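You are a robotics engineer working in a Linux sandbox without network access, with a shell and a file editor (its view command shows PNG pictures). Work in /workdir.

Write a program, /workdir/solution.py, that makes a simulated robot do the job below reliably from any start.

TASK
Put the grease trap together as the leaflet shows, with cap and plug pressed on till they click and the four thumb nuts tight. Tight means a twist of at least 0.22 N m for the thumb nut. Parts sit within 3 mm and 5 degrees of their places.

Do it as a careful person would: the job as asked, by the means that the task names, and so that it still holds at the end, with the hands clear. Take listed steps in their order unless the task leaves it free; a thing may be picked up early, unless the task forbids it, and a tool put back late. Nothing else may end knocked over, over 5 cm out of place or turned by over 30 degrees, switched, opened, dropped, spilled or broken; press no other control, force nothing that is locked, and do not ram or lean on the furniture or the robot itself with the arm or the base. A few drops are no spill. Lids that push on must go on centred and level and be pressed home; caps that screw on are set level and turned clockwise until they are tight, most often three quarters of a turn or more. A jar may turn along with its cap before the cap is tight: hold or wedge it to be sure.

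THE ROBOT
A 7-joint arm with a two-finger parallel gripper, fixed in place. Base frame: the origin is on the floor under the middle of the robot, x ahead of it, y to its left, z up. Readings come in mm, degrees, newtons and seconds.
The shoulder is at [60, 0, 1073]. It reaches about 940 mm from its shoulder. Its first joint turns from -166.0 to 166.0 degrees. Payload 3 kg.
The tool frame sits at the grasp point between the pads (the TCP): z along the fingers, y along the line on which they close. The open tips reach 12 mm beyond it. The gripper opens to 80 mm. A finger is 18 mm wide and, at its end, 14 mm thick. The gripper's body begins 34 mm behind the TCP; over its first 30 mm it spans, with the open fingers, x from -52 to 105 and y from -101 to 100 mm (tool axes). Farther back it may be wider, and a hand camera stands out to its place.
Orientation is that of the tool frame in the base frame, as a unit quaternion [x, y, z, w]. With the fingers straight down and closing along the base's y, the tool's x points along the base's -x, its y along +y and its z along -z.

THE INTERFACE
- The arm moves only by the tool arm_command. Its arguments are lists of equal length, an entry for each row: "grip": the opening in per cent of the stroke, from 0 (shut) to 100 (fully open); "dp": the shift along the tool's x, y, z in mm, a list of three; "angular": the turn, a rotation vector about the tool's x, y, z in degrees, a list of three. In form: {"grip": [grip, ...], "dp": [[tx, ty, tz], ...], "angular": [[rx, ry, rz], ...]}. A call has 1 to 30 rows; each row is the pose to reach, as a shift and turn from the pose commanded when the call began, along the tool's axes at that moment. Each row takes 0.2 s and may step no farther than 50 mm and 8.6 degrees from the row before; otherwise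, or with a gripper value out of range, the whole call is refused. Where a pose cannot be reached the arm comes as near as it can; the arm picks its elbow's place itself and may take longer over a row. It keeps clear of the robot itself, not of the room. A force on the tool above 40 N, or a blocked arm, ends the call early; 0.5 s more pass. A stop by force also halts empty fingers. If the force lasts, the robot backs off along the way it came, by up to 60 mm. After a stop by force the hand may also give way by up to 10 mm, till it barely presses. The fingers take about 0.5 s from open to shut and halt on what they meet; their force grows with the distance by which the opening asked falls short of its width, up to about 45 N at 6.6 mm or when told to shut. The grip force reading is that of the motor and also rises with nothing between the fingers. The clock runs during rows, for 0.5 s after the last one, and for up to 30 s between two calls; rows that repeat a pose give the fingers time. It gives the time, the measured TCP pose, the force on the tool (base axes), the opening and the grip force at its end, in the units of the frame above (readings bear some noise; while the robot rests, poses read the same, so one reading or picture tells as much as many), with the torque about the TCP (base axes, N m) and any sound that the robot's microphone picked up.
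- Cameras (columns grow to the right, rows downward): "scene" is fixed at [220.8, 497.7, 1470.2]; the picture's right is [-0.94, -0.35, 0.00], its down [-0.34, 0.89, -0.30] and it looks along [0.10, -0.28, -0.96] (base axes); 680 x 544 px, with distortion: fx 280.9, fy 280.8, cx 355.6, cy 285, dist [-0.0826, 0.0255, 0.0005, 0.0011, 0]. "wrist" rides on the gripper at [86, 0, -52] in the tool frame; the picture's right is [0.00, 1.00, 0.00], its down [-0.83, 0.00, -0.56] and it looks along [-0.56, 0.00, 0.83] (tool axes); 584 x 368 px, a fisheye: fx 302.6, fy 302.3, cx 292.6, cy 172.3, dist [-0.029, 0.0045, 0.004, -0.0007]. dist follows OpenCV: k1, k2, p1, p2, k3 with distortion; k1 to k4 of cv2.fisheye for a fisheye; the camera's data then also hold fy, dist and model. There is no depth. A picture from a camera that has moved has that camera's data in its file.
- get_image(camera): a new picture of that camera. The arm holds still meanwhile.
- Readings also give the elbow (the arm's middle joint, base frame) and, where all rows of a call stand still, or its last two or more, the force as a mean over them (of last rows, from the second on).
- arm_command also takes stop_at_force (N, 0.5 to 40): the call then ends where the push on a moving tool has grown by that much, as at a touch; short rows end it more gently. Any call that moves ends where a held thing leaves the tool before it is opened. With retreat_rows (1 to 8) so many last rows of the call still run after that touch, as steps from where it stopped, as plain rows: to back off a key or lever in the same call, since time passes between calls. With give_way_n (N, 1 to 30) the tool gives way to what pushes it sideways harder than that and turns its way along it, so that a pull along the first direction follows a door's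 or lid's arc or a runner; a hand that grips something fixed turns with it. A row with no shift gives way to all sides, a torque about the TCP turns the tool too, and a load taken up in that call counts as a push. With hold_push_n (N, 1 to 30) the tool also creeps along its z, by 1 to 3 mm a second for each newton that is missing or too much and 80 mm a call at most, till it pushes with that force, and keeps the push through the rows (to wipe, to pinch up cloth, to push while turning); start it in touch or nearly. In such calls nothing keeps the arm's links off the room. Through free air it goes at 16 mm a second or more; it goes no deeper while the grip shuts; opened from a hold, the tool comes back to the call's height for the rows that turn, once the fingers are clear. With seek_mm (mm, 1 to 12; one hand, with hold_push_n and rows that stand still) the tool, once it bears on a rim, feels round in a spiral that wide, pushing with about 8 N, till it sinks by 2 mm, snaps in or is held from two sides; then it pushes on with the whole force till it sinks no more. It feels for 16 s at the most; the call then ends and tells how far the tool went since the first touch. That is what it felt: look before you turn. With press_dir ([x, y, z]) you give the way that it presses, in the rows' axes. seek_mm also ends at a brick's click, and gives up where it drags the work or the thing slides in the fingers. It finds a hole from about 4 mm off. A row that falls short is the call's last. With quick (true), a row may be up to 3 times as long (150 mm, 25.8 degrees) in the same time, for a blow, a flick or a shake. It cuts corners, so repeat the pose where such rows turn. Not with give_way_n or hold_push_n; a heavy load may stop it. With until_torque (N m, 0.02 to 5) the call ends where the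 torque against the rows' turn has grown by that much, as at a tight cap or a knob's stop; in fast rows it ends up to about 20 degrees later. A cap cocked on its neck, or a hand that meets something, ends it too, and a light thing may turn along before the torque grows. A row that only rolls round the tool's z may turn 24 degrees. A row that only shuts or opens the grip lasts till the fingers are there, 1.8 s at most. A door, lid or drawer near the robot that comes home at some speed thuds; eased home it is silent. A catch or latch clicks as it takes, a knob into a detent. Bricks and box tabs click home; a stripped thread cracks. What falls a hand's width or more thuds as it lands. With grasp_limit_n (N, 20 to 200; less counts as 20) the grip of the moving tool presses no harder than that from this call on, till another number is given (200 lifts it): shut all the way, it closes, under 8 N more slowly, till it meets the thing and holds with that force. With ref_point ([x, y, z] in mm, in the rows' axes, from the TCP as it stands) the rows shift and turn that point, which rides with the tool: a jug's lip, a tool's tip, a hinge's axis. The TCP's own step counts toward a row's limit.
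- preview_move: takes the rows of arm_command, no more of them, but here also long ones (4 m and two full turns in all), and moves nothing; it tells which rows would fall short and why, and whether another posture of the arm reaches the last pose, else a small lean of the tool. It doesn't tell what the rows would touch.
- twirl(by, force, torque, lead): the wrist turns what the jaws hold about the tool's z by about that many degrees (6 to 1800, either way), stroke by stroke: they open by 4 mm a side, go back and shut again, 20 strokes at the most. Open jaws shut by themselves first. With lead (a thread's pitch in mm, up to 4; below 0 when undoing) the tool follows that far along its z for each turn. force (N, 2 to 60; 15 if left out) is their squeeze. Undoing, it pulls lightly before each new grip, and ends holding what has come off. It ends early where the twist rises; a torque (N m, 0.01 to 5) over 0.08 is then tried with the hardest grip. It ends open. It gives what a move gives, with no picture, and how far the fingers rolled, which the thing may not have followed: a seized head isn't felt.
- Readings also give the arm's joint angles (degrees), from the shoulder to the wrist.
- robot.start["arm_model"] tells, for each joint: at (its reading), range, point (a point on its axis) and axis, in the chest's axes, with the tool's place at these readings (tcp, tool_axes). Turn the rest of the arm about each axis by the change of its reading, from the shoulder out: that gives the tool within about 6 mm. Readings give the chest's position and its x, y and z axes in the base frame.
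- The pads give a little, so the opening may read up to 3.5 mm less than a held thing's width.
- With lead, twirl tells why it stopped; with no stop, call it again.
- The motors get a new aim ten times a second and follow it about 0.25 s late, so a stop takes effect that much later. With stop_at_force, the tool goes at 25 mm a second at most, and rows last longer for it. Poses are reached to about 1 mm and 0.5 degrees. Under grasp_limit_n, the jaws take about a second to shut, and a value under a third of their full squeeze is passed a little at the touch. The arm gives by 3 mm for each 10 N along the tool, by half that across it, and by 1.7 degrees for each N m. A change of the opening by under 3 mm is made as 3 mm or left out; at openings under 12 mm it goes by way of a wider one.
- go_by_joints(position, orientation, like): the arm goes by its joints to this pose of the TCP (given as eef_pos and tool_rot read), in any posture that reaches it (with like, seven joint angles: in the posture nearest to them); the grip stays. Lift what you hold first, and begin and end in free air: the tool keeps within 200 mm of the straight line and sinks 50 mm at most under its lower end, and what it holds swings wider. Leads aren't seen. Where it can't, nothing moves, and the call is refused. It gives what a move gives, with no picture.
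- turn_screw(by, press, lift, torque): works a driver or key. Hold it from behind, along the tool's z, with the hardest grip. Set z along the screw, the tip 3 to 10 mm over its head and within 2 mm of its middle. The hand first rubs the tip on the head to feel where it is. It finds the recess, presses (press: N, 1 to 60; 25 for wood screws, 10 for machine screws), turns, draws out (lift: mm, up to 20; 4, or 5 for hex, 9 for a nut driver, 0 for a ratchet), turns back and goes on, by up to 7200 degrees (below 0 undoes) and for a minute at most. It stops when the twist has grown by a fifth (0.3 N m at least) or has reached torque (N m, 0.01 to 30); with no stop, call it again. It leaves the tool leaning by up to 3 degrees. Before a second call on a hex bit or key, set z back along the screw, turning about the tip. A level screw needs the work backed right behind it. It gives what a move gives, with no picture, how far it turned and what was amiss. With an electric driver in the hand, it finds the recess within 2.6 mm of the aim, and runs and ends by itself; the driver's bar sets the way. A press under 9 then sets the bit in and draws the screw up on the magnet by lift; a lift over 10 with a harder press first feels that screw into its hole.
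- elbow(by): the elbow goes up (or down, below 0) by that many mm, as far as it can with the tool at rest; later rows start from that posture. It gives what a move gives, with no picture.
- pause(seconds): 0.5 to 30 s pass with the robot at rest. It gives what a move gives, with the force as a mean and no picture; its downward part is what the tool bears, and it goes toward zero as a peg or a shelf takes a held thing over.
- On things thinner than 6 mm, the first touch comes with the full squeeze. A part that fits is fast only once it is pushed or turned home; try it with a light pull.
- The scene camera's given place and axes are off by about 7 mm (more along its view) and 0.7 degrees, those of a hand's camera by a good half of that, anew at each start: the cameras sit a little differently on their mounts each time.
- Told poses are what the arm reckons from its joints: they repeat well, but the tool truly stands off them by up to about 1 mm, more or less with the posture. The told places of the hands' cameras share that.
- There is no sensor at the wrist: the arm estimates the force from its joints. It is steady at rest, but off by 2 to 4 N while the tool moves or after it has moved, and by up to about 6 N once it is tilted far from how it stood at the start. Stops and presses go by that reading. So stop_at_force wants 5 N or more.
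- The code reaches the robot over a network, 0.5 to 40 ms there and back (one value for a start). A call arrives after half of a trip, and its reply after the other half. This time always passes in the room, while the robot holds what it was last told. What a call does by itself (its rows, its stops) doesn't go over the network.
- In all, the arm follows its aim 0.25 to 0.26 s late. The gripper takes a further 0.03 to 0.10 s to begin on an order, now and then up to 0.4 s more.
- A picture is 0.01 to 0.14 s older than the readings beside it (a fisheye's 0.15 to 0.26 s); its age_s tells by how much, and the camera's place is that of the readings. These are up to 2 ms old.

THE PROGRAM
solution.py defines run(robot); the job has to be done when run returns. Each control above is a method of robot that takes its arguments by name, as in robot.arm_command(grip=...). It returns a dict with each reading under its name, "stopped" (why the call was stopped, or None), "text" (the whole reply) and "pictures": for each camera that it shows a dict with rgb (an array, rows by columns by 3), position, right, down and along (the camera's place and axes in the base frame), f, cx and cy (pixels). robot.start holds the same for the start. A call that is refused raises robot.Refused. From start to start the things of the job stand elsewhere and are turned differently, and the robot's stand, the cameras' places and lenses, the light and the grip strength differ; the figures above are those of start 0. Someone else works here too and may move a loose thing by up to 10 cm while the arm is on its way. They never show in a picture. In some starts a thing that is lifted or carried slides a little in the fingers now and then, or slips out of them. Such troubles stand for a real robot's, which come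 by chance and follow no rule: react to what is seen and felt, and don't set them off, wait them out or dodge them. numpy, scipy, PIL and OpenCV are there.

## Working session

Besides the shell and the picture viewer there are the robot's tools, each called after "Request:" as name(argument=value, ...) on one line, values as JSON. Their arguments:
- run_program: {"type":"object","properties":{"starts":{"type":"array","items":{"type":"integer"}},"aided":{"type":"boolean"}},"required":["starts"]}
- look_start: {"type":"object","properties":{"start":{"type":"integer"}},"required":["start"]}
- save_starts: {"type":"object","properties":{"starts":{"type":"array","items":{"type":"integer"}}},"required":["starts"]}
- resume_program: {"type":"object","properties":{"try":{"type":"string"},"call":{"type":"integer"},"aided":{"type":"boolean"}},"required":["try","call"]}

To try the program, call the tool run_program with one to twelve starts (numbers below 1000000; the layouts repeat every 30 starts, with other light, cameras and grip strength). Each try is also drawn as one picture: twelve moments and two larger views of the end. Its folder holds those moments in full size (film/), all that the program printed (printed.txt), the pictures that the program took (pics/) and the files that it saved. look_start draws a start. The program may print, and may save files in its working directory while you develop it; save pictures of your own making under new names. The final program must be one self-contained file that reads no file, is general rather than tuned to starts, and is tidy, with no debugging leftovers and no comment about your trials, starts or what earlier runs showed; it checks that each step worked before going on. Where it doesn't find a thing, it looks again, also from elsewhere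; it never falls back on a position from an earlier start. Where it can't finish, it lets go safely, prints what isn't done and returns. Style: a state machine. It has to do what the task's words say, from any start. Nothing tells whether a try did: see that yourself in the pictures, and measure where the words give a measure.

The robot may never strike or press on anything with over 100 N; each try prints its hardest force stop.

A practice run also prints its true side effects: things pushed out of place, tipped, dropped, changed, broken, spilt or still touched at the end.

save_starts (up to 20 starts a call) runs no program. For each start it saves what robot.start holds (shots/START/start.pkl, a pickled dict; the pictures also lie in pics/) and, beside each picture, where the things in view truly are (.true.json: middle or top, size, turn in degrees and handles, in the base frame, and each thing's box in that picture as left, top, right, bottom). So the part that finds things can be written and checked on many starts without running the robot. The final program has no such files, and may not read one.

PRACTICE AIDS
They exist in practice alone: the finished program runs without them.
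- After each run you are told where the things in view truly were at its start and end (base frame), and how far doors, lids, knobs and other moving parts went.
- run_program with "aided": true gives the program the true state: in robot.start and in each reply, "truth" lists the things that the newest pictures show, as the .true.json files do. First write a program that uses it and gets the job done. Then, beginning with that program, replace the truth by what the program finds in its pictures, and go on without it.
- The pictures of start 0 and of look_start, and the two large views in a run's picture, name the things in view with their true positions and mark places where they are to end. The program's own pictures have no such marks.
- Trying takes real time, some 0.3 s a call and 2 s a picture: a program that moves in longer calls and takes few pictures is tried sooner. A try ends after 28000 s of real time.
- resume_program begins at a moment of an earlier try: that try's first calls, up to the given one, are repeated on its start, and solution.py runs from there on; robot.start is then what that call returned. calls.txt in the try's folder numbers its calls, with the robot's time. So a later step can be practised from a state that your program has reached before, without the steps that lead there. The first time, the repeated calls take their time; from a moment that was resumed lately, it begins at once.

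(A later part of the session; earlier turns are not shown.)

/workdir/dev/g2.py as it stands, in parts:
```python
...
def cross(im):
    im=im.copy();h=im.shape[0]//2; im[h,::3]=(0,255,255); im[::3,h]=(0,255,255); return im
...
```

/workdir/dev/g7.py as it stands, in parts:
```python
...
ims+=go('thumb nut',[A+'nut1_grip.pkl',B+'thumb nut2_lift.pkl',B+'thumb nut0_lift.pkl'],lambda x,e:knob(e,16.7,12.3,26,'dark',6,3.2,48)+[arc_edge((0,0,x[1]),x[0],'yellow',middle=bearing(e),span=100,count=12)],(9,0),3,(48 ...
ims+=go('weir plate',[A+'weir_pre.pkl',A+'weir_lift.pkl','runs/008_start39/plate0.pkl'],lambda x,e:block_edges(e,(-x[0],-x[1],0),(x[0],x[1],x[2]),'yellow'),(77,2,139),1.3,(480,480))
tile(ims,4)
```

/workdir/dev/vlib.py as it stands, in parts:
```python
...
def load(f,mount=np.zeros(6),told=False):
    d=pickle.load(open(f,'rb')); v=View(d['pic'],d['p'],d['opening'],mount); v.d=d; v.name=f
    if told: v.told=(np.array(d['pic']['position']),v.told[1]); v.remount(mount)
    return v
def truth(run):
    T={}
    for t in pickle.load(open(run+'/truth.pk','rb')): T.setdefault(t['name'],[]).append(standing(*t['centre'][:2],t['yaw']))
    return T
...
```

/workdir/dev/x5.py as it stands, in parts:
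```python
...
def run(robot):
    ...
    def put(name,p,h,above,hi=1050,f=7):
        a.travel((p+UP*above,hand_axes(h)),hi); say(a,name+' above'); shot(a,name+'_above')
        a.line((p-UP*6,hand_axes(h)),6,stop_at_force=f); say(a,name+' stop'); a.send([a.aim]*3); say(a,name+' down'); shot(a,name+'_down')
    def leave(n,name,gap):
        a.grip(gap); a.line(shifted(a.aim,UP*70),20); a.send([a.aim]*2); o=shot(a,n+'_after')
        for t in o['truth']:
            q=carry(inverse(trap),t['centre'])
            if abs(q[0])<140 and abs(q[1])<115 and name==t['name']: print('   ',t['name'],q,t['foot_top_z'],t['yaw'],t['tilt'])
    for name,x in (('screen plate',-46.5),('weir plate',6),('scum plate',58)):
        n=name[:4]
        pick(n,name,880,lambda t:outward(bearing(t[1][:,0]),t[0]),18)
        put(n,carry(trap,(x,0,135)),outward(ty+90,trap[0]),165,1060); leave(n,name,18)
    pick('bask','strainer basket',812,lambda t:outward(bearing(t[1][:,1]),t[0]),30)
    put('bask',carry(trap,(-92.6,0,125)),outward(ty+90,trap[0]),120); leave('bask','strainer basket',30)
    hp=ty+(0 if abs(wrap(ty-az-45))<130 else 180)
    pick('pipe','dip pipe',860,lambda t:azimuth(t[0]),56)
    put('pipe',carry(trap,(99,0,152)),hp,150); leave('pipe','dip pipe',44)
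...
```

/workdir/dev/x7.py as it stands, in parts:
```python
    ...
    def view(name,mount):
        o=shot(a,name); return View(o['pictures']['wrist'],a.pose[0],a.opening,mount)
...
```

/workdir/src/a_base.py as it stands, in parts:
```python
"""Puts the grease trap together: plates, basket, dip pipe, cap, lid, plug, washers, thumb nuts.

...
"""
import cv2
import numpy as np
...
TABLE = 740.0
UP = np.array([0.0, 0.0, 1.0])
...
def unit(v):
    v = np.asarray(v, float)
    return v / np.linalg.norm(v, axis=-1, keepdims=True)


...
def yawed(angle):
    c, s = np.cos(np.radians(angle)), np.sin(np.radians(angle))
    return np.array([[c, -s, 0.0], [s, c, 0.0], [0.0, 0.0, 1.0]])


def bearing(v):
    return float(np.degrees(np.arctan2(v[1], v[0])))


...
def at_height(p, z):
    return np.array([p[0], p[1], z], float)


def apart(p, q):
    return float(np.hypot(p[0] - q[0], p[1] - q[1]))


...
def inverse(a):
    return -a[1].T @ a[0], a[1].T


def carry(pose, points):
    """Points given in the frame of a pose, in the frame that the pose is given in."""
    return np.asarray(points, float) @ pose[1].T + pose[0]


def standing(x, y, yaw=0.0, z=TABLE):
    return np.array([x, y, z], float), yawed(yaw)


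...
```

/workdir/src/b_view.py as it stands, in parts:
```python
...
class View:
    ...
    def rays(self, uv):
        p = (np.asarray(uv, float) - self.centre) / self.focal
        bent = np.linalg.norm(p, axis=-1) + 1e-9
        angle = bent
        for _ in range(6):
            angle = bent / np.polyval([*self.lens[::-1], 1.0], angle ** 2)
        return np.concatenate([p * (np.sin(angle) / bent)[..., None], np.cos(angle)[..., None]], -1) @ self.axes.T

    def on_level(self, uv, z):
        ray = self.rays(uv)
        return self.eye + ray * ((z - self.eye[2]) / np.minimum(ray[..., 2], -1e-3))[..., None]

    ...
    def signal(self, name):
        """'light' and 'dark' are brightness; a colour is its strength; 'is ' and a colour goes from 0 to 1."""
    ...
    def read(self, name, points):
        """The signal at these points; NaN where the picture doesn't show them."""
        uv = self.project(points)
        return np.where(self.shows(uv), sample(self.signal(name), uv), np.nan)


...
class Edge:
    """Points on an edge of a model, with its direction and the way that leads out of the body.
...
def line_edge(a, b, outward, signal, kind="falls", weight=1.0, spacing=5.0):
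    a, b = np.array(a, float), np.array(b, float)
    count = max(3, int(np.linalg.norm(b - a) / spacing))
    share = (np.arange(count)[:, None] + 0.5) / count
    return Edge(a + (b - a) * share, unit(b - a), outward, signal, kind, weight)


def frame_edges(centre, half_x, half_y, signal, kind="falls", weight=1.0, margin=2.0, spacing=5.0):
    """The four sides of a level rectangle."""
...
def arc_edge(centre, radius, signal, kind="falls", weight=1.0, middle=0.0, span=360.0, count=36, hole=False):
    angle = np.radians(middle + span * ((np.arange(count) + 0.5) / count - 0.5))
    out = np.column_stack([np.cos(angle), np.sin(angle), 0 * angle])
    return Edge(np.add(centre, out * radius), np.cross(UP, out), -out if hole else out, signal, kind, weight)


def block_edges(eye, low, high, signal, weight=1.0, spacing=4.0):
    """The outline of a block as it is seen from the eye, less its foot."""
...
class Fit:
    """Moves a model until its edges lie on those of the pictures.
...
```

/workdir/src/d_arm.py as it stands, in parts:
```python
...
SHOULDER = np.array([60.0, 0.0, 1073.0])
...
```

View /workdir/tmp/a.png

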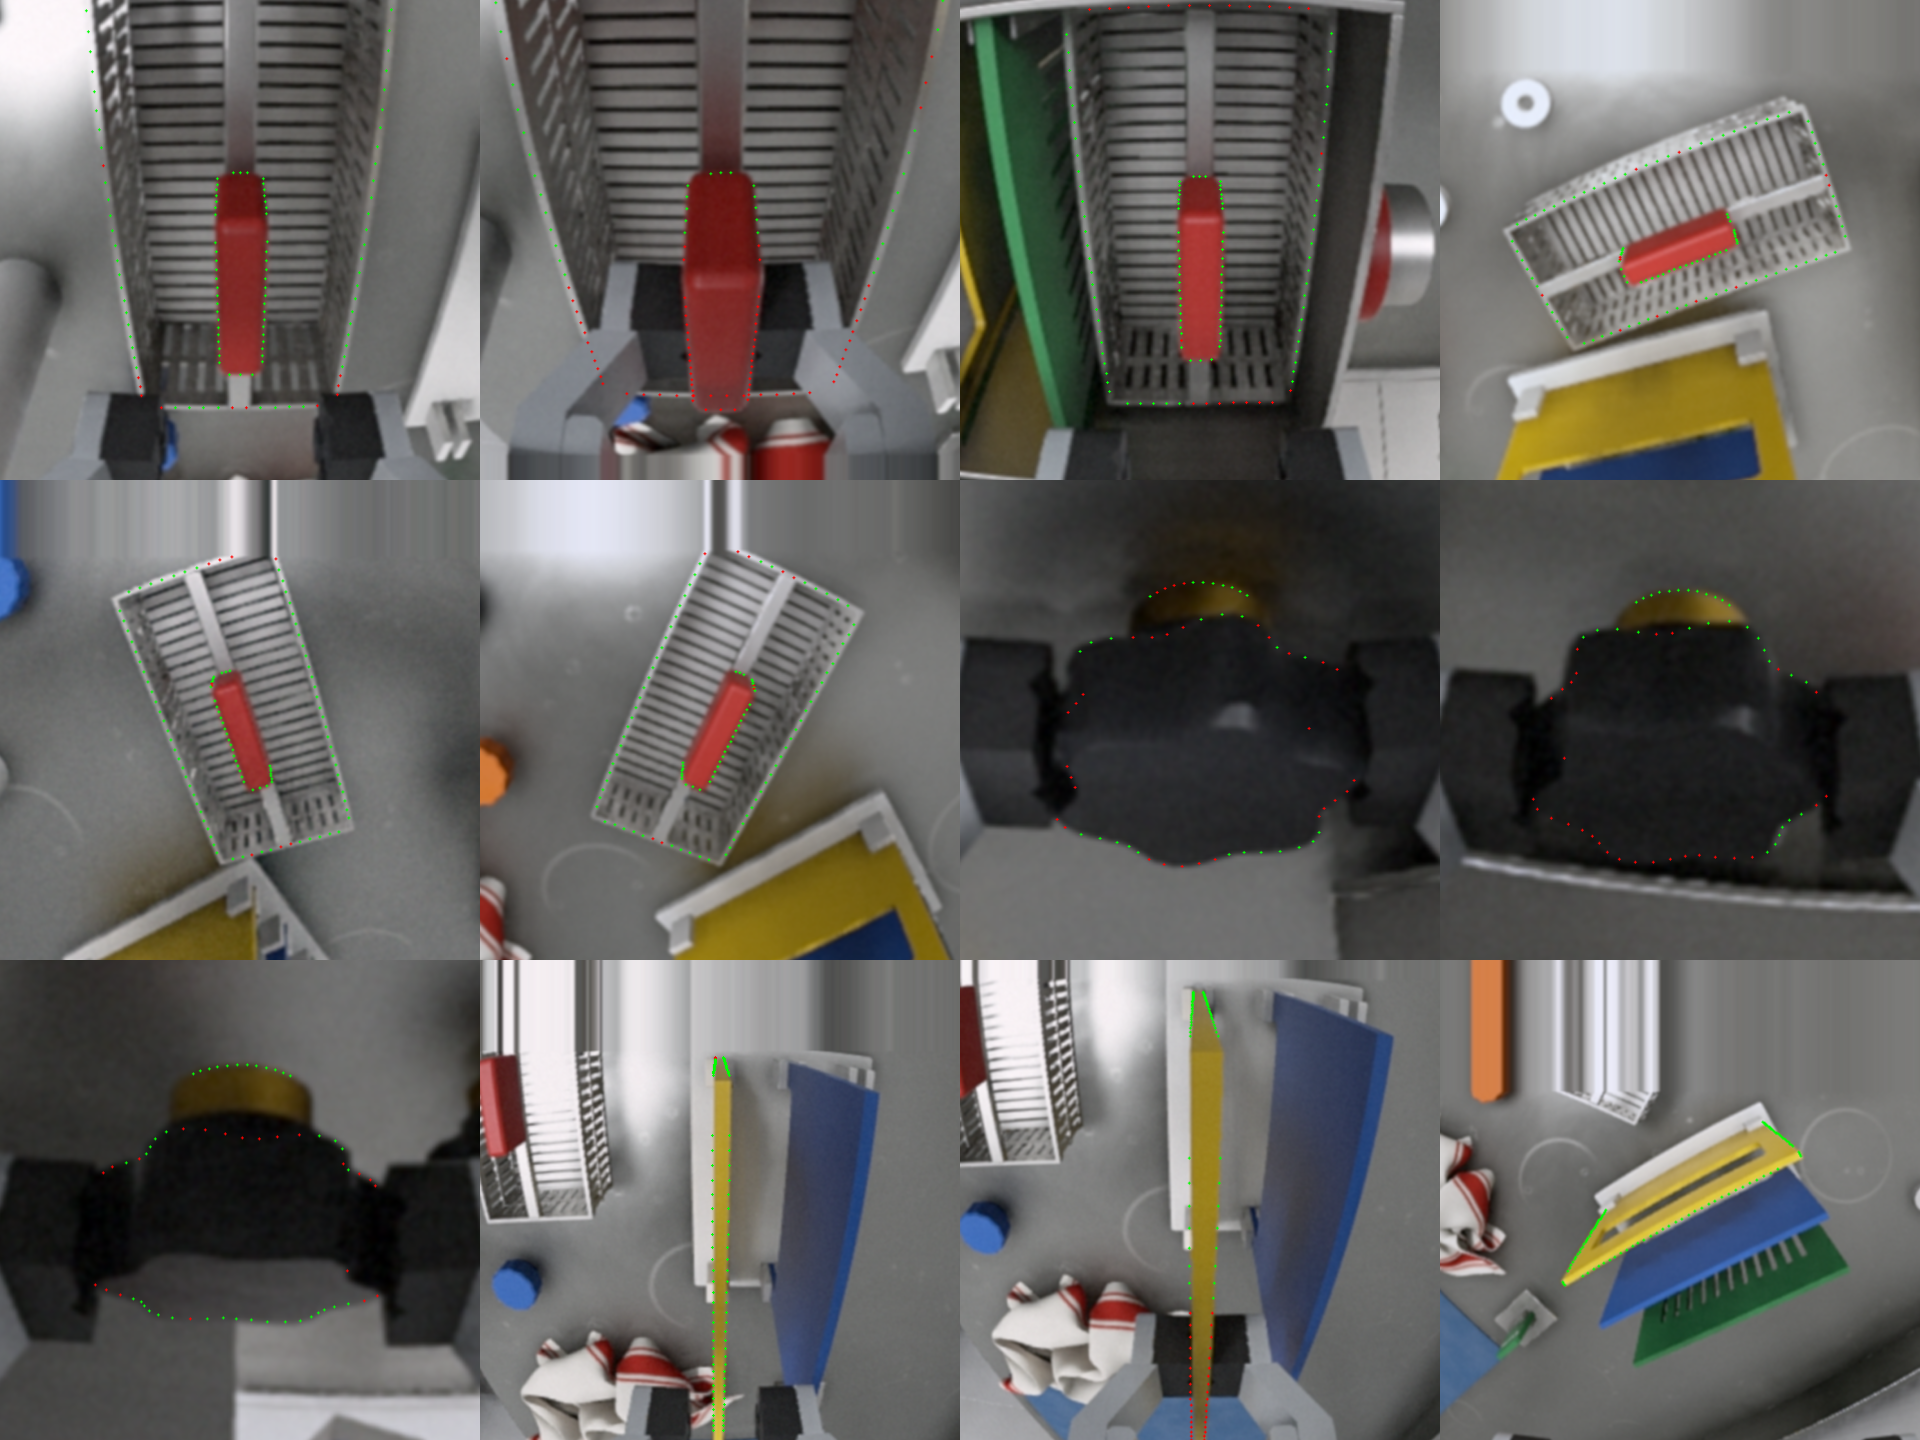

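```bash
cd /workdir && cat > src/c_find.py <<'E'

# ---------------------------------------------------------------- what the things look like
# Each thing has its frame in the middle of its foot, x along its length. The trap's and the lid's x point to OUT.

RIM_X, RIM_Y, RIM_Z = 134.6, 79.65, 152.5
FLOOR_Z, LEDGE_Z, STUD_Z = 8.0, 66.0, 176.0
SOCKET = np.array([99.2, 0.0, 38.0])
STUDS = [(x, y) for x in (-80.0, 80.0) for y in (-98.0, 98.0)]
LID_Z, LID_TOP, PLUG_X = 152.0, 5.0, -88.0


def knob_edges(eye, radius, low, top, signal, lobes=0, depth=0.0, count=36):
    """The outline of an upright knob: its lower edge on the eye's side, its upper edge beyond."""
    angle = np.radians((np.arange(count) + 0.5) * 360 / count)[:, None]
    out = np.hstack([np.cos(angle), np.sin(angle), 0 * angle])
    size = radius - depth * (1 - np.cos(lobes * angle)) / 2
    along = unit(np.cross(UP, out) * size - out * depth * lobes * np.sin(lobes * angle) / 2)
    points, normal = out * size, np.cross(along, UP)
    points[:, 2] = np.where(((eye - points) * normal).sum(1) > 0, low, top)
    return [Edge(points, along, normal, signal)]


def flank_edges(eye, centre, radius, low, top, signal, kind, weight=1.0, spacing=5.0):
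    """The two sides of an upright cylinder."""
    edges = []
    for side in (-1, 1):
        swing = np.degrees(np.arccos(radius / max(apart(eye, centre), radius)))
        out = yawed(bearing(eye[:2] - centre[:2]) + side * swing)[:, 0]
        foot = at_height(centre, 0.0) + out * radius
        edges.append(line_edge(foot + UP * low, foot + UP * top, out, signal, kind, weight, spacing))
    return edges


def rim_edges(eye):
    return frame_edges((0, 0, RIM_Z), RIM_X, RIM_Y, "light", "ridge", margin=6.0)


def empty_trap_edges(eye):
    crossing = SOCKET + (eye - SOCKET) * (RIM_Z - SOCKET[2]) / (eye[2] - SOCKET[2])
    if abs(crossing[0]) > RIM_X - 20 or abs(crossing[1]) > RIM_Y - 20:
        return rim_edges(eye)
    return rim_edges(eye) + [arc_edge(SOCKET, 22.9, "blue", middle=bearing(SOCKET - eye), span=170, count=20),
                             arc_edge(SOCKET, 18.6, "blue", middle=bearing(eye - SOCKET), span=150, count=16, hole=True)]


def lid_edges(eye):
    edges = frame_edges((0, 0, LID_TOP), 139.1, 111.1, "light", "jumps", margin=14.0, spacing=7.0)
    edges += [arc_edge((x * 127.1, y * 99.1, LID_TOP), 12.0, "light", "jumps", middle=bearing((x, y)), span=90, count=4)
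              for x in (-1, 1) for y in (-1, 1)]
    edges += frame_edges((-118.2, -45, LID_TOP), 15.0, 9.2, "red", margin=1.0, spacing=3.0)
    edges += frame_edges((112.0, -45, LID_TOP), 18.0, 9.2, "blue", margin=1.0, spacing=3.0)
    return edges


def bare_lid_edges(eye):
    holes = [arc_edge((x, y, LID_TOP), 4.5, "dark", count=10) for x, y in STUDS]
    return lid_edges(eye) + holes + [arc_edge((PLUG_X, 0, LID_TOP), 12.4, "dark", count=14)]


def plate_edges(eye, colour):
    edges = block_edges(eye, (-77.2, -2.1, 22.0), (77.2, 2.1, 139.0), colour, spacing=6.0)
    if abs(eye[1]) < 8 and abs(eye[0]) > 79:
        end = np.sign(eye[0])
        edges += [line_edge((77.2 * end, -1, 0), (77.2 * end, 1, 0), (end, 0, -1), colour, weight=3.0),
                  line_edge((77 * end, -1, 139), (77 * end, 1, 139), (end, 0, 1), colour, "jumps", 2.0)]
    return edges


def basket_edges(eye):
    return (frame_edges((0, 0, 51.0), 73.0, 35.4, "light", "ridge", 0.5, margin=4.0)
            + block_edges(eye, (-24.4, -5.6, 54.2), (24.4, 5.6, 77.4), "red", spacing=2.5))


def pipe_edges(eye):
    return ([arc_edge((0, 0, 118), 18.0, "light", count=28), arc_edge((0, 0, 118), 14.45, "light", count=28, hole=True),
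             arc_edge((0, 0, 0), 18.0, "light", "jumps", middle=bearing(eye), span=130, count=10)]
            + flank_edges(eye, np.zeros(3), 18.0, 6.0, 112.0, "light", "jumps", spacing=10.0))


def washer_edges(eye):
    outline = knob_edges(eye, 13.1, 0.0, 9.0, "light", count=28)[0]
    outline.kind = "jumps"
    return [outline, arc_edge((0, 0, 9), 4.4, "light", count=12, hole=True),
            arc_edge((0, 0, 9), 12.8, "light", middle=bearing(eye), span=130, count=10)]


def nut_edges(eye):
    edges = knob_edges(eye, 16.7, 12.3, 26.0, "dark", 6, 3.2, 48)
    if apart(eye, (0, 0)) > 0.75 * eye[2]:
        edges.append(arc_edge((0, 0, 0), 8.2, "yellow", middle=bearing(eye), span=70, count=8))
    return edges


# ---------------------------------------------------------------- spotting things in a picture


def from_above(view, name, z, fineness=190):
    """The signal on a level, as seen from straight above: the picture, its points, and their spacing."""
    height = view.eye[2] - z
    step = max(1.0, height / fineness)
    middle = view.eye + unit(at_height(view.axes[:, 2], 0.0)) * 0.6 * height
    line = np.arange(-1.25 * height, 1.25 * height, step)
    points = np.stack(np.broadcast_arrays(middle[0] + line[None], middle[1] + line[:, None], z), -1)
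    return view.read(name, points).astype(np.float32), points, step


def peaks(score, least, spacing, count):
    tops = np.argwhere((score >= cv2.dilate(score, np.ones((spacing, spacing)))) & (score > least))
    return sorted(map(tuple, tops), key=lambda at: -score[at])[:count]


def spot_rings(view, z, signal, rings):
    """Places on a level that look like these rings, given as (outer radius, value), with the likeness."""
    image, points, step = from_above(view, signal, z)
    hidden = np.isnan(image).astype(np.float32)
    if signal in ("light", "dark"):
        image = np.sign(image) * np.log(np.abs(image) + 12)
    image = np.nan_to_num(image - np.nanmean(image))
    half = int(rings[-1][0] / step)
    radius = np.hypot(*np.mgrid[-half:half + 1, -half:half + 1]) * step
    window = (radius <= rings[-1][0]).astype(np.float32)
    window /= window.sum()
    pattern = np.select([radius <= outer for outer, _ in rings], [value for _, value in rings]).astype(np.float32)
    pattern -= (pattern * window).sum()
    pattern /= np.sqrt((pattern ** 2 * window).sum())
    spread = cv2.filter2D(image ** 2, -1, window) - cv2.filter2D(image, -1, window) ** 2
    score = cv2.filter2D(image, -1, pattern * window) / np.sqrt(np.maximum(spread, 0) + 0.05 ** 2)
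    score[cv2.filter2D(hidden, -1, window) > 0.02] = 0
    return [(standing(*points[at][:2]), float(score[at])) for at in peaks(score, 0.5, half | 1, 10)]


def patches(view, colour, z):
    """The outlines of the patches of a colour, laid on a level."""
    mask = ((view.signal("is " + colour) > 0.5) & (view.clear > 0)).astype(np.uint8)
    outlines = [c[:, 0] for c in cv2.findContours(mask, cv2.RETR_EXTERNAL, cv2.CHAIN_APPROX_NONE)[0] if len(c) > 12]
    return [view.on_level(c, z)[:, :2].astype(np.float32) for c in outlines if view.rays(c)[:, 2].max() < -0.25]


def sides(outline, tolerance):
    corner = cv2.approxPolyDP(cv2.convexHull(outline), tolerance, True)[:, 0].astype(float)
    return sorted(zip(corner, np.roll(corner, 1, 0)), key=lambda side: -apart(*side))


def spot_plate(view, z, colour):
    guesses = []
    for outline in patches(view, colour, z + 139):
        for a, b in [side for side in sides(outline, 3.5) if 125 < apart(*side) < 300][:4]:
            for end, way in ((a, unit(b - a)), (b, unit(a - b))):
                guesses.append((standing(*(end + 77 * way), bearing(way)), 1.0))
    return guesses


def spot_basket(view, z):
    return [(standing(*cv2.minAreaRect(outline)[0], bearing(a - b)), 1.0) for outline in patches(view, "red", z + 67)
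            if 350 < cv2.contourArea(outline) < 3200 for a, b in sides(outline, 2.0)[:3]]


def spot_lid(view, z):
    red, blue = ([np.array(cv2.minAreaRect(outline)[0]) for outline in patches(view, colour, z + LID_TOP)
                  if 200 < cv2.contourArea(cv2.convexHull(outline)) < 1100] for colour in ("red", "blue"))
    return [(standing(*((a + b) / 2 + yawed(bearing(b - a))[:2, :2] @ [3.1, 45.0]), bearing(b - a)), 1.0)
            for a in red for b in blue if abs(apart(a, b) - 230) < 14]


def spot_rim(view, z):
    """The rectangles of the rim's size that have the most thin bright line along their sides."""
    image, points, step = from_above(view, "light", z + RIM_Z, 110)
    shown = cv2.erode(np.isfinite(image).astype(np.uint8), np.ones((7, 7)))
    line = np.clip(cv2.morphologyEx(np.nan_to_num(image), cv2.MORPH_TOPHAT, np.ones((4, 4))) / 14, 0, 1)
    line = np.where(shown, cv2.dilate(line, np.ones((2, 2))), 0.25).astype(np.float32)
    size, long, short = len(line), round(RIM_X / step), round(RIM_Y / step)
    found = []
    for yaw in np.arange(0.0, 180.0, 1.5):
        turning = cv2.getRotationMatrix2D((size / 2, size / 2), yaw, 1.0)
        turned = cv2.warpAffine(line, turning, (size, size))
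        rows, columns = cv2.blur(turned, (2 * long, 1)), cv2.blur(turned, (1, 2 * short))
        score = np.roll(rows, short, 0) * np.roll(rows, -short, 0) * np.roll(columns, long, 1) * np.roll(columns, -long, 1)
        _, best, _, at = cv2.minMaxLoc(score)
        column, row = cv2.invertAffineTransform(turning) @ [*at, 1.0]
        found.append((best, standing(*(points[0, 0, :2] + step * np.array([column, row])), yaw)))
    return [(pose, 1.0) for _, pose in sorted(found, key=lambda f: -f[0])[:4]]


# ---------------------------------------------------------------- the kinds of thing


def ring(radius, heights, centre=(0.0, 0.0)):
    angle = np.linspace(0, 2 * np.pi, int(radius) + 3, endpoint=False)
    return np.array([[centre[0] + radius * np.cos(a), centre[1] + radius * np.sin(a), z] for a in angle for z in heights])


def fence(half_x, half_y, heights, centre=(0.0, 0.0)):
    flat = np.vstack([edge.points for edge in frame_edges((*centre, 0), half_x, half_y, "", margin=-2.0, spacing=7.0)])
    return np.vstack([flat + UP * z for z in heights])


@dataclass(eq=False)
class Kind:
    name: str
    edges: object            # its outline, as seen from a place
    spot: object             # guesses of its pose in a picture
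    body: np.ndarray         # points on its surface
    period: float            # the turn after which it is the same again; 0 if it is round
    width: float = 0.0       # between the jaws
    hold: float = 0.0        # the TCP's height over its foot
    leeway: float = 0.0      # how far along its length it may be taken off its middle
    foot: float = TABLE      # the height at which it waits
    count: int = 1

    @property
    def height(self):
        return self.body[:, 2].max()


def plate(name, colour):
    return Kind(name, lambda eye: plate_edges(eye, colour), lambda view, z: spot_plate(view, z, colour),
                fence(77, 2, np.linspace(7, 139, 12)), 180, 4.0, 131.0, 30.0, TABLE + 8)


def knob(name, colour, radius, low, top, hold):
    return Kind(name, lambda eye: knob_edges(eye, radius, low, top - 0.5, colour),
                lambda view, z: spot_rings(view, z + top - 7, "is " + colour, [(radius + 2, 1), (radius + 11, 0)]),
                ring(radius + 1, (low, top - 8, top)), 0, 2 * radius + 2, hold)


STUD_POINTS = np.vstack([ring(4, (158, 167, STUD_Z), stud) for stud in STUDS])
TRAP = Kind("trap", rim_edges, spot_rim, np.vstack(
    [fence(RIM_X + 1.5, RIM_Y + 1.5, np.linspace(8, 152, 13)), STUD_POINTS]
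    + [fence(16, 14, (152,), stud) for stud in STUDS]
    + [fence(14, 27, np.linspace(72, 132, 6), (x, 0)) for x in (-150, 150)]), 180)
SCREEN, WEIR, SCUM = plate("screen plate", "green"), plate("weir plate", "yellow"), plate("scum plate", "blue")
BASKET = Kind("basket", basket_edges, spot_basket,
              np.vstack([fence(74, 37, (15, 27, 39, 51)), fence(24, 6, (66, 78))]), 180, 12.0, 72.0, 10.0)
PIPE = Kind("dip pipe", pipe_edges, lambda view, z: spot_rings(view, z + 118, "light", [(14.4, 0), (18, 1), (22, 0)]),
            ring(18, np.linspace(10, 118, 10)), 0, 36.0, 120.0)
CAP, PLUG = knob("cap", "blue", 19.0, 9.4, 26.0, 29.0), knob("plug", "orange", 18.2, 7.5, 24.0, 26.0)
LID = Kind("lid", bare_lid_edges, spot_lid,
           np.vstack([fence(139, 111, (LID_TOP,)), fence(39, 8, (20, 33))]), 360, 16.0, 23.0, 12.0)
WASHER = Kind("washer", washer_edges, lambda view, z: spot_rings(view, z + 9, "light", [(4.4, 0.4), (13, 1), (19, 0)]),
              ring(13, (9,)), 0, 26.0, 13.7, count=4)
NUT = Kind("thumb nut", nut_edges, lambda view, z: spot_rings(view, z + 20, "dark", [(16, 1), (25, 0)]),
           ring(18, (14, 26)), 0, 36.0, 23.0, count=4)
PARTS = [SCREEN, WEIR, SCUM, BASKET, PIPE, CAP, LID, PLUG, WASHER, NUT]


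def with_lobes(view, pose):
    """A nut's pose, turned so that the lobes lie as the picture shows them."""
    angle = bearing(-carry(inverse(pose), view.eye)) + np.arange(-117.5, 120, 5.0)
    dark = view.read("dark", carry(pose, [yawed(a)[:, 0] * 15.3 + UP * 26 for a in angle])[None])[0]
    dark = np.nan_to_num(dark - np.median(np.append(dark[np.isfinite(dark)], 0.0)))
    return pose[0], pose[1] @ yawed(np.degrees(np.angle((dark * np.exp(6j * np.radians(angle))).sum())) / 6)


def fit_part(kind, view, guess, shift, rise=0.0, lean=0.0, reaches=(7, 4, 2.5)):
    if kind is NUT:
        guess = with_lobes(view, guess)
    spin = 10.0 if kind is NUT else (shift / 2 if kind.period else 0.0)
    return Fit([view], kind.edges, guess, (shift, shift, rise, lean, lean, spin), reaches)


def sightings(kind, view, z=None):
    """Things of a kind that a picture shows standing on a level, as (pose, score), the best first."""
    z = kind.foot if z is None else z
    seen = []
    for guess, likeness in kind.spot(view, z):
        if apart(guess[0], SHOULDER) < 1000:
            fit = fit_part(kind, view, (at_height(guess[0], z), guess[1]), 6.0)
            seen.append((fit.pose, fit.support * likeness * min(1.0, fit.shown / 0.7)))
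    kept = []
    for pose, score in sorted(seen, key=lambda s: -s[1]):
        if score > 0.3 and all(apart(pose[0], other[0]) > (60 if kind.period else 20) for other, _ in kept):
            kept.append((pose, score))
    return kept
E
sed -i 's/^import cv2$/from dataclasses import dataclass\n\nimport cv2/' src/a_base.py
cat > dev/e1.py <<'E'
exec(open('dev/vlib.py').read())
NAME={TRAP:'grease trap',SCREEN:'screen plate',WEIR:'weir plate',SCUM:'scum plate',BASKET:'strainer basket',PIPE:'dip pipe',CAP:'pipe cap',PLUG:'sampling plug',LID:'trap lid',WASHER:'nylon washer',NUT:'thumb nut'}
from collections import defaultdict
tm=defaultdict(float)
for s in (33,34,39):
    R=f'runs/008_start{s}/'; T=truth(R); trap,mount=pickle.load(open(R+'cal.pk','rb'))
    vs=[load(f,mount) for f in sorted(glob.glob(R+'[rft][-0-9]*.pkl'))]
    for kind in [TRAP]+PARTS:
        good=defaultdict(list); bad=[]
        for v in vs:
            t0=time.time(); S=sightings(kind,v); tm[kind.name]+=time.time()-t0
            for pose,sc in S:
                d=[apart(pose[0],t[0]) for t in T[NAME[kind]]]; i=int(np.argmin(d))
                if d[i]<12: good[i].append(f'{sc*100:.0f}'+(f'({d[i]:.0f})' if d[i]>3.5 else ''))
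                else: bad.append((round(sc*100),os.path.basename(v.name)[:-4],*pose[0][:2].round().astype(int).tolist()))
        print(s,kind.name,' | '.join(' '.join(good[i]) for i in range(len(T[NAME[kind]]))),' BAD',len(bad),sorted(bad)[::-1][:4])
print({k:round(v/33,2) for k,v in tm.items()})
E
python3 dev/e1.py
```

```text
33 trap 85 93 83  BAD 5 [(61, 'r70', 54, 380), (44, 'r100', 109, 575), (43, 'f1', 702, 438), (38, 'r70', 167, 570)]
33 screen plate 75 92 84  BAD 3 [(83, 't2', 740, 332), (52, 'r40', 643, 344), (39, 'r70', 630, 355)]
33 weir plate 100 100 100  BAD 2 [(38, 't2', 616, 372), (34, 'r70', 571, 315)]
33 scum plate 88 100 91  BAD 14 [(47, 'r40', 609, 319), (47, 'r10', 868, -15), (47, 'r10', 806, 47), (43, 'r40', 789, 90)]
33 basket 77(4) 78 77 77 67 67(4)  BAD 10 [(40, 'r-20', 717, -33), (38, 'r100', -255, 680), (36, 'r70', -194, 645), (36, 'r70', -284, 730)]
33 dip pipe 43 50  BAD 0 []
33 cap 74 75 75 74 71  BAD 3 [(34, 'r10', 847, 293), (33, 'r70', 547, 456), (32, 'r40', 919, 39)]
33 lid 97 98 99  BAD 0 []
33 plug 63 77 81 67 69 68  BAD 0 []
33 washer 63 74 66 61 | 68 63 62 60 | 66 62 69 68 60 | 67 66 69 71 58  BAD 8 [(43, 't1', 766, 136), (38, 'r40', 767, 131), (36, 'r10', 603, 558), (32, 't2', 771, 135)]
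33 thumb nut 56 | 62 53 61 | 36(8) 59 53 77  BAD 32 [(71, 'r70', 311, 391), (67, 'r40', 312, 392), (51, 't0', 311, 394), (43, 'r70', 61, 465)]
34 trap 90 91 92  BAD 4 [(51, 'f1', 313, 684), (36, 'r70', 252, 405), (35, 'r40', 191, 482), (30, 'f2', 298, 906)]
34 screen plate 59 100 100  BAD 3 [(64, 'r10', 562, 439), (49, 'r70', 580, 497), (48, 't2', 562, 548)]
34 weir plate 100 100 100 100  BAD 6 [(61, 't2', 518, 501), (46, 't1', 546, 460), (42, 'r40', 645, 374), (37, 'r70', 525, 426)]
34 scum plate 100 85 88(4)  BAD 15 [(56, 'r10', 559, 419), (52, 't2', 539, 524), (47, 'r70', -192, 713), (45, 'r10', 789, 64)]
34 basket 94 90 93  BAD 13 [(41, 'r70', -322, 768), (41, 'f2', 288, 773), (40, 'r40', 213, 732), (36, 'r70', 600, 237)]
34 dip pipe   BAD 0 []
34 cap 72 74 79 71  BAD 2 [(44, 'f2', 441, 572), (37, 't2', 435, 569)]
34 lid 100 99 99 92  BAD 0 []
34 plug 74 77 77 73 72  BAD 0 []
34 washer 66 65 69 46 | 66 70 65 65 61 60 | 65 73 64 54 | 75 79 63 64 54  BAD 7 [(40, 'r-20', 833, 281), (35, 'r10', 833, 247), (35, 'f1', 469, 557), (34, 'r70', 440, 606)]
34 thumb nut 66 | 62 52 64 37(4) | 46 63 67 56  BAD 21 [(74, 'r70', 216, 465), (61, 'r100', 216, 464), (48, 'r40', 217, 464), (38, 'r40', 570, 7)]
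39 trap 87 83 87  BAD 1 [(31, 'r100', -132, 467)]
39 screen plate 59 100 71(5) 71(4)  BAD 2 [(45, 'r10', 723, 161), (40, 't1', 721, 183)]
39 weir plate 100 100 100 100  BAD 6 [(45, 't2', 705, 127), (41, 't2', 662, 187), (41, 't1', 659, 154), (41, 'r10', 744, 24)]
39 scum plate 71 100 86 85 88  BAD 8 [(48, 'r70', -119, 504), (43, 'f1', 935, -46), (43, 'f0', 881, -359), (41, 'f0', 941, -140)]
39 basket 88 92 95 93 81  BAD 15 [(47, 'r100', 432, 419), (45, 't2', 753, -49), (40, 'r100', 379, 328), (40, 'r100', -240, 639)]
39 dip pipe 62 72 69  BAD 0 []
39 cap 74 70 60 65  BAD 3 [(39, 'r40', 543, 234), (35, 't2', 541, 221), (32, 'r10', 804, -347)]
39 lid 100 98 100  BAD 0 []
39 plug 93 70 65 61 58 64  BAD 1 [(33, 't2', 720, -121)]
39 washer 62 69 65 66 | 67 51 59 | 67 69 72 63 63 | 70 67 62  BAD 13 [(43, 't2', 59, 82), (41, 'r10', 799, -114), (41, 'r-20', 800, -116), (41, 'r-20', 654, 291)]
39 thumb nut 51 | 36 | 58 53 |   BAD 29 [(57, 'r-20', 542, 38), (45, 'r40', 557, -64), (44, 'r70', -50, 700), (43, 'r100', -10, 696)]
{'trap': 0.15, 'screen plate': 0.07, 'weir plate': 0.07, 'scum plate': 0.1, 'basket': 0.16, 'dip pipe': 0.08, 'cap': 0.1, 'lid': 0.02, 'plug': 0.14, 'washer': 0.12, 'thumb nut': 0.13}
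```

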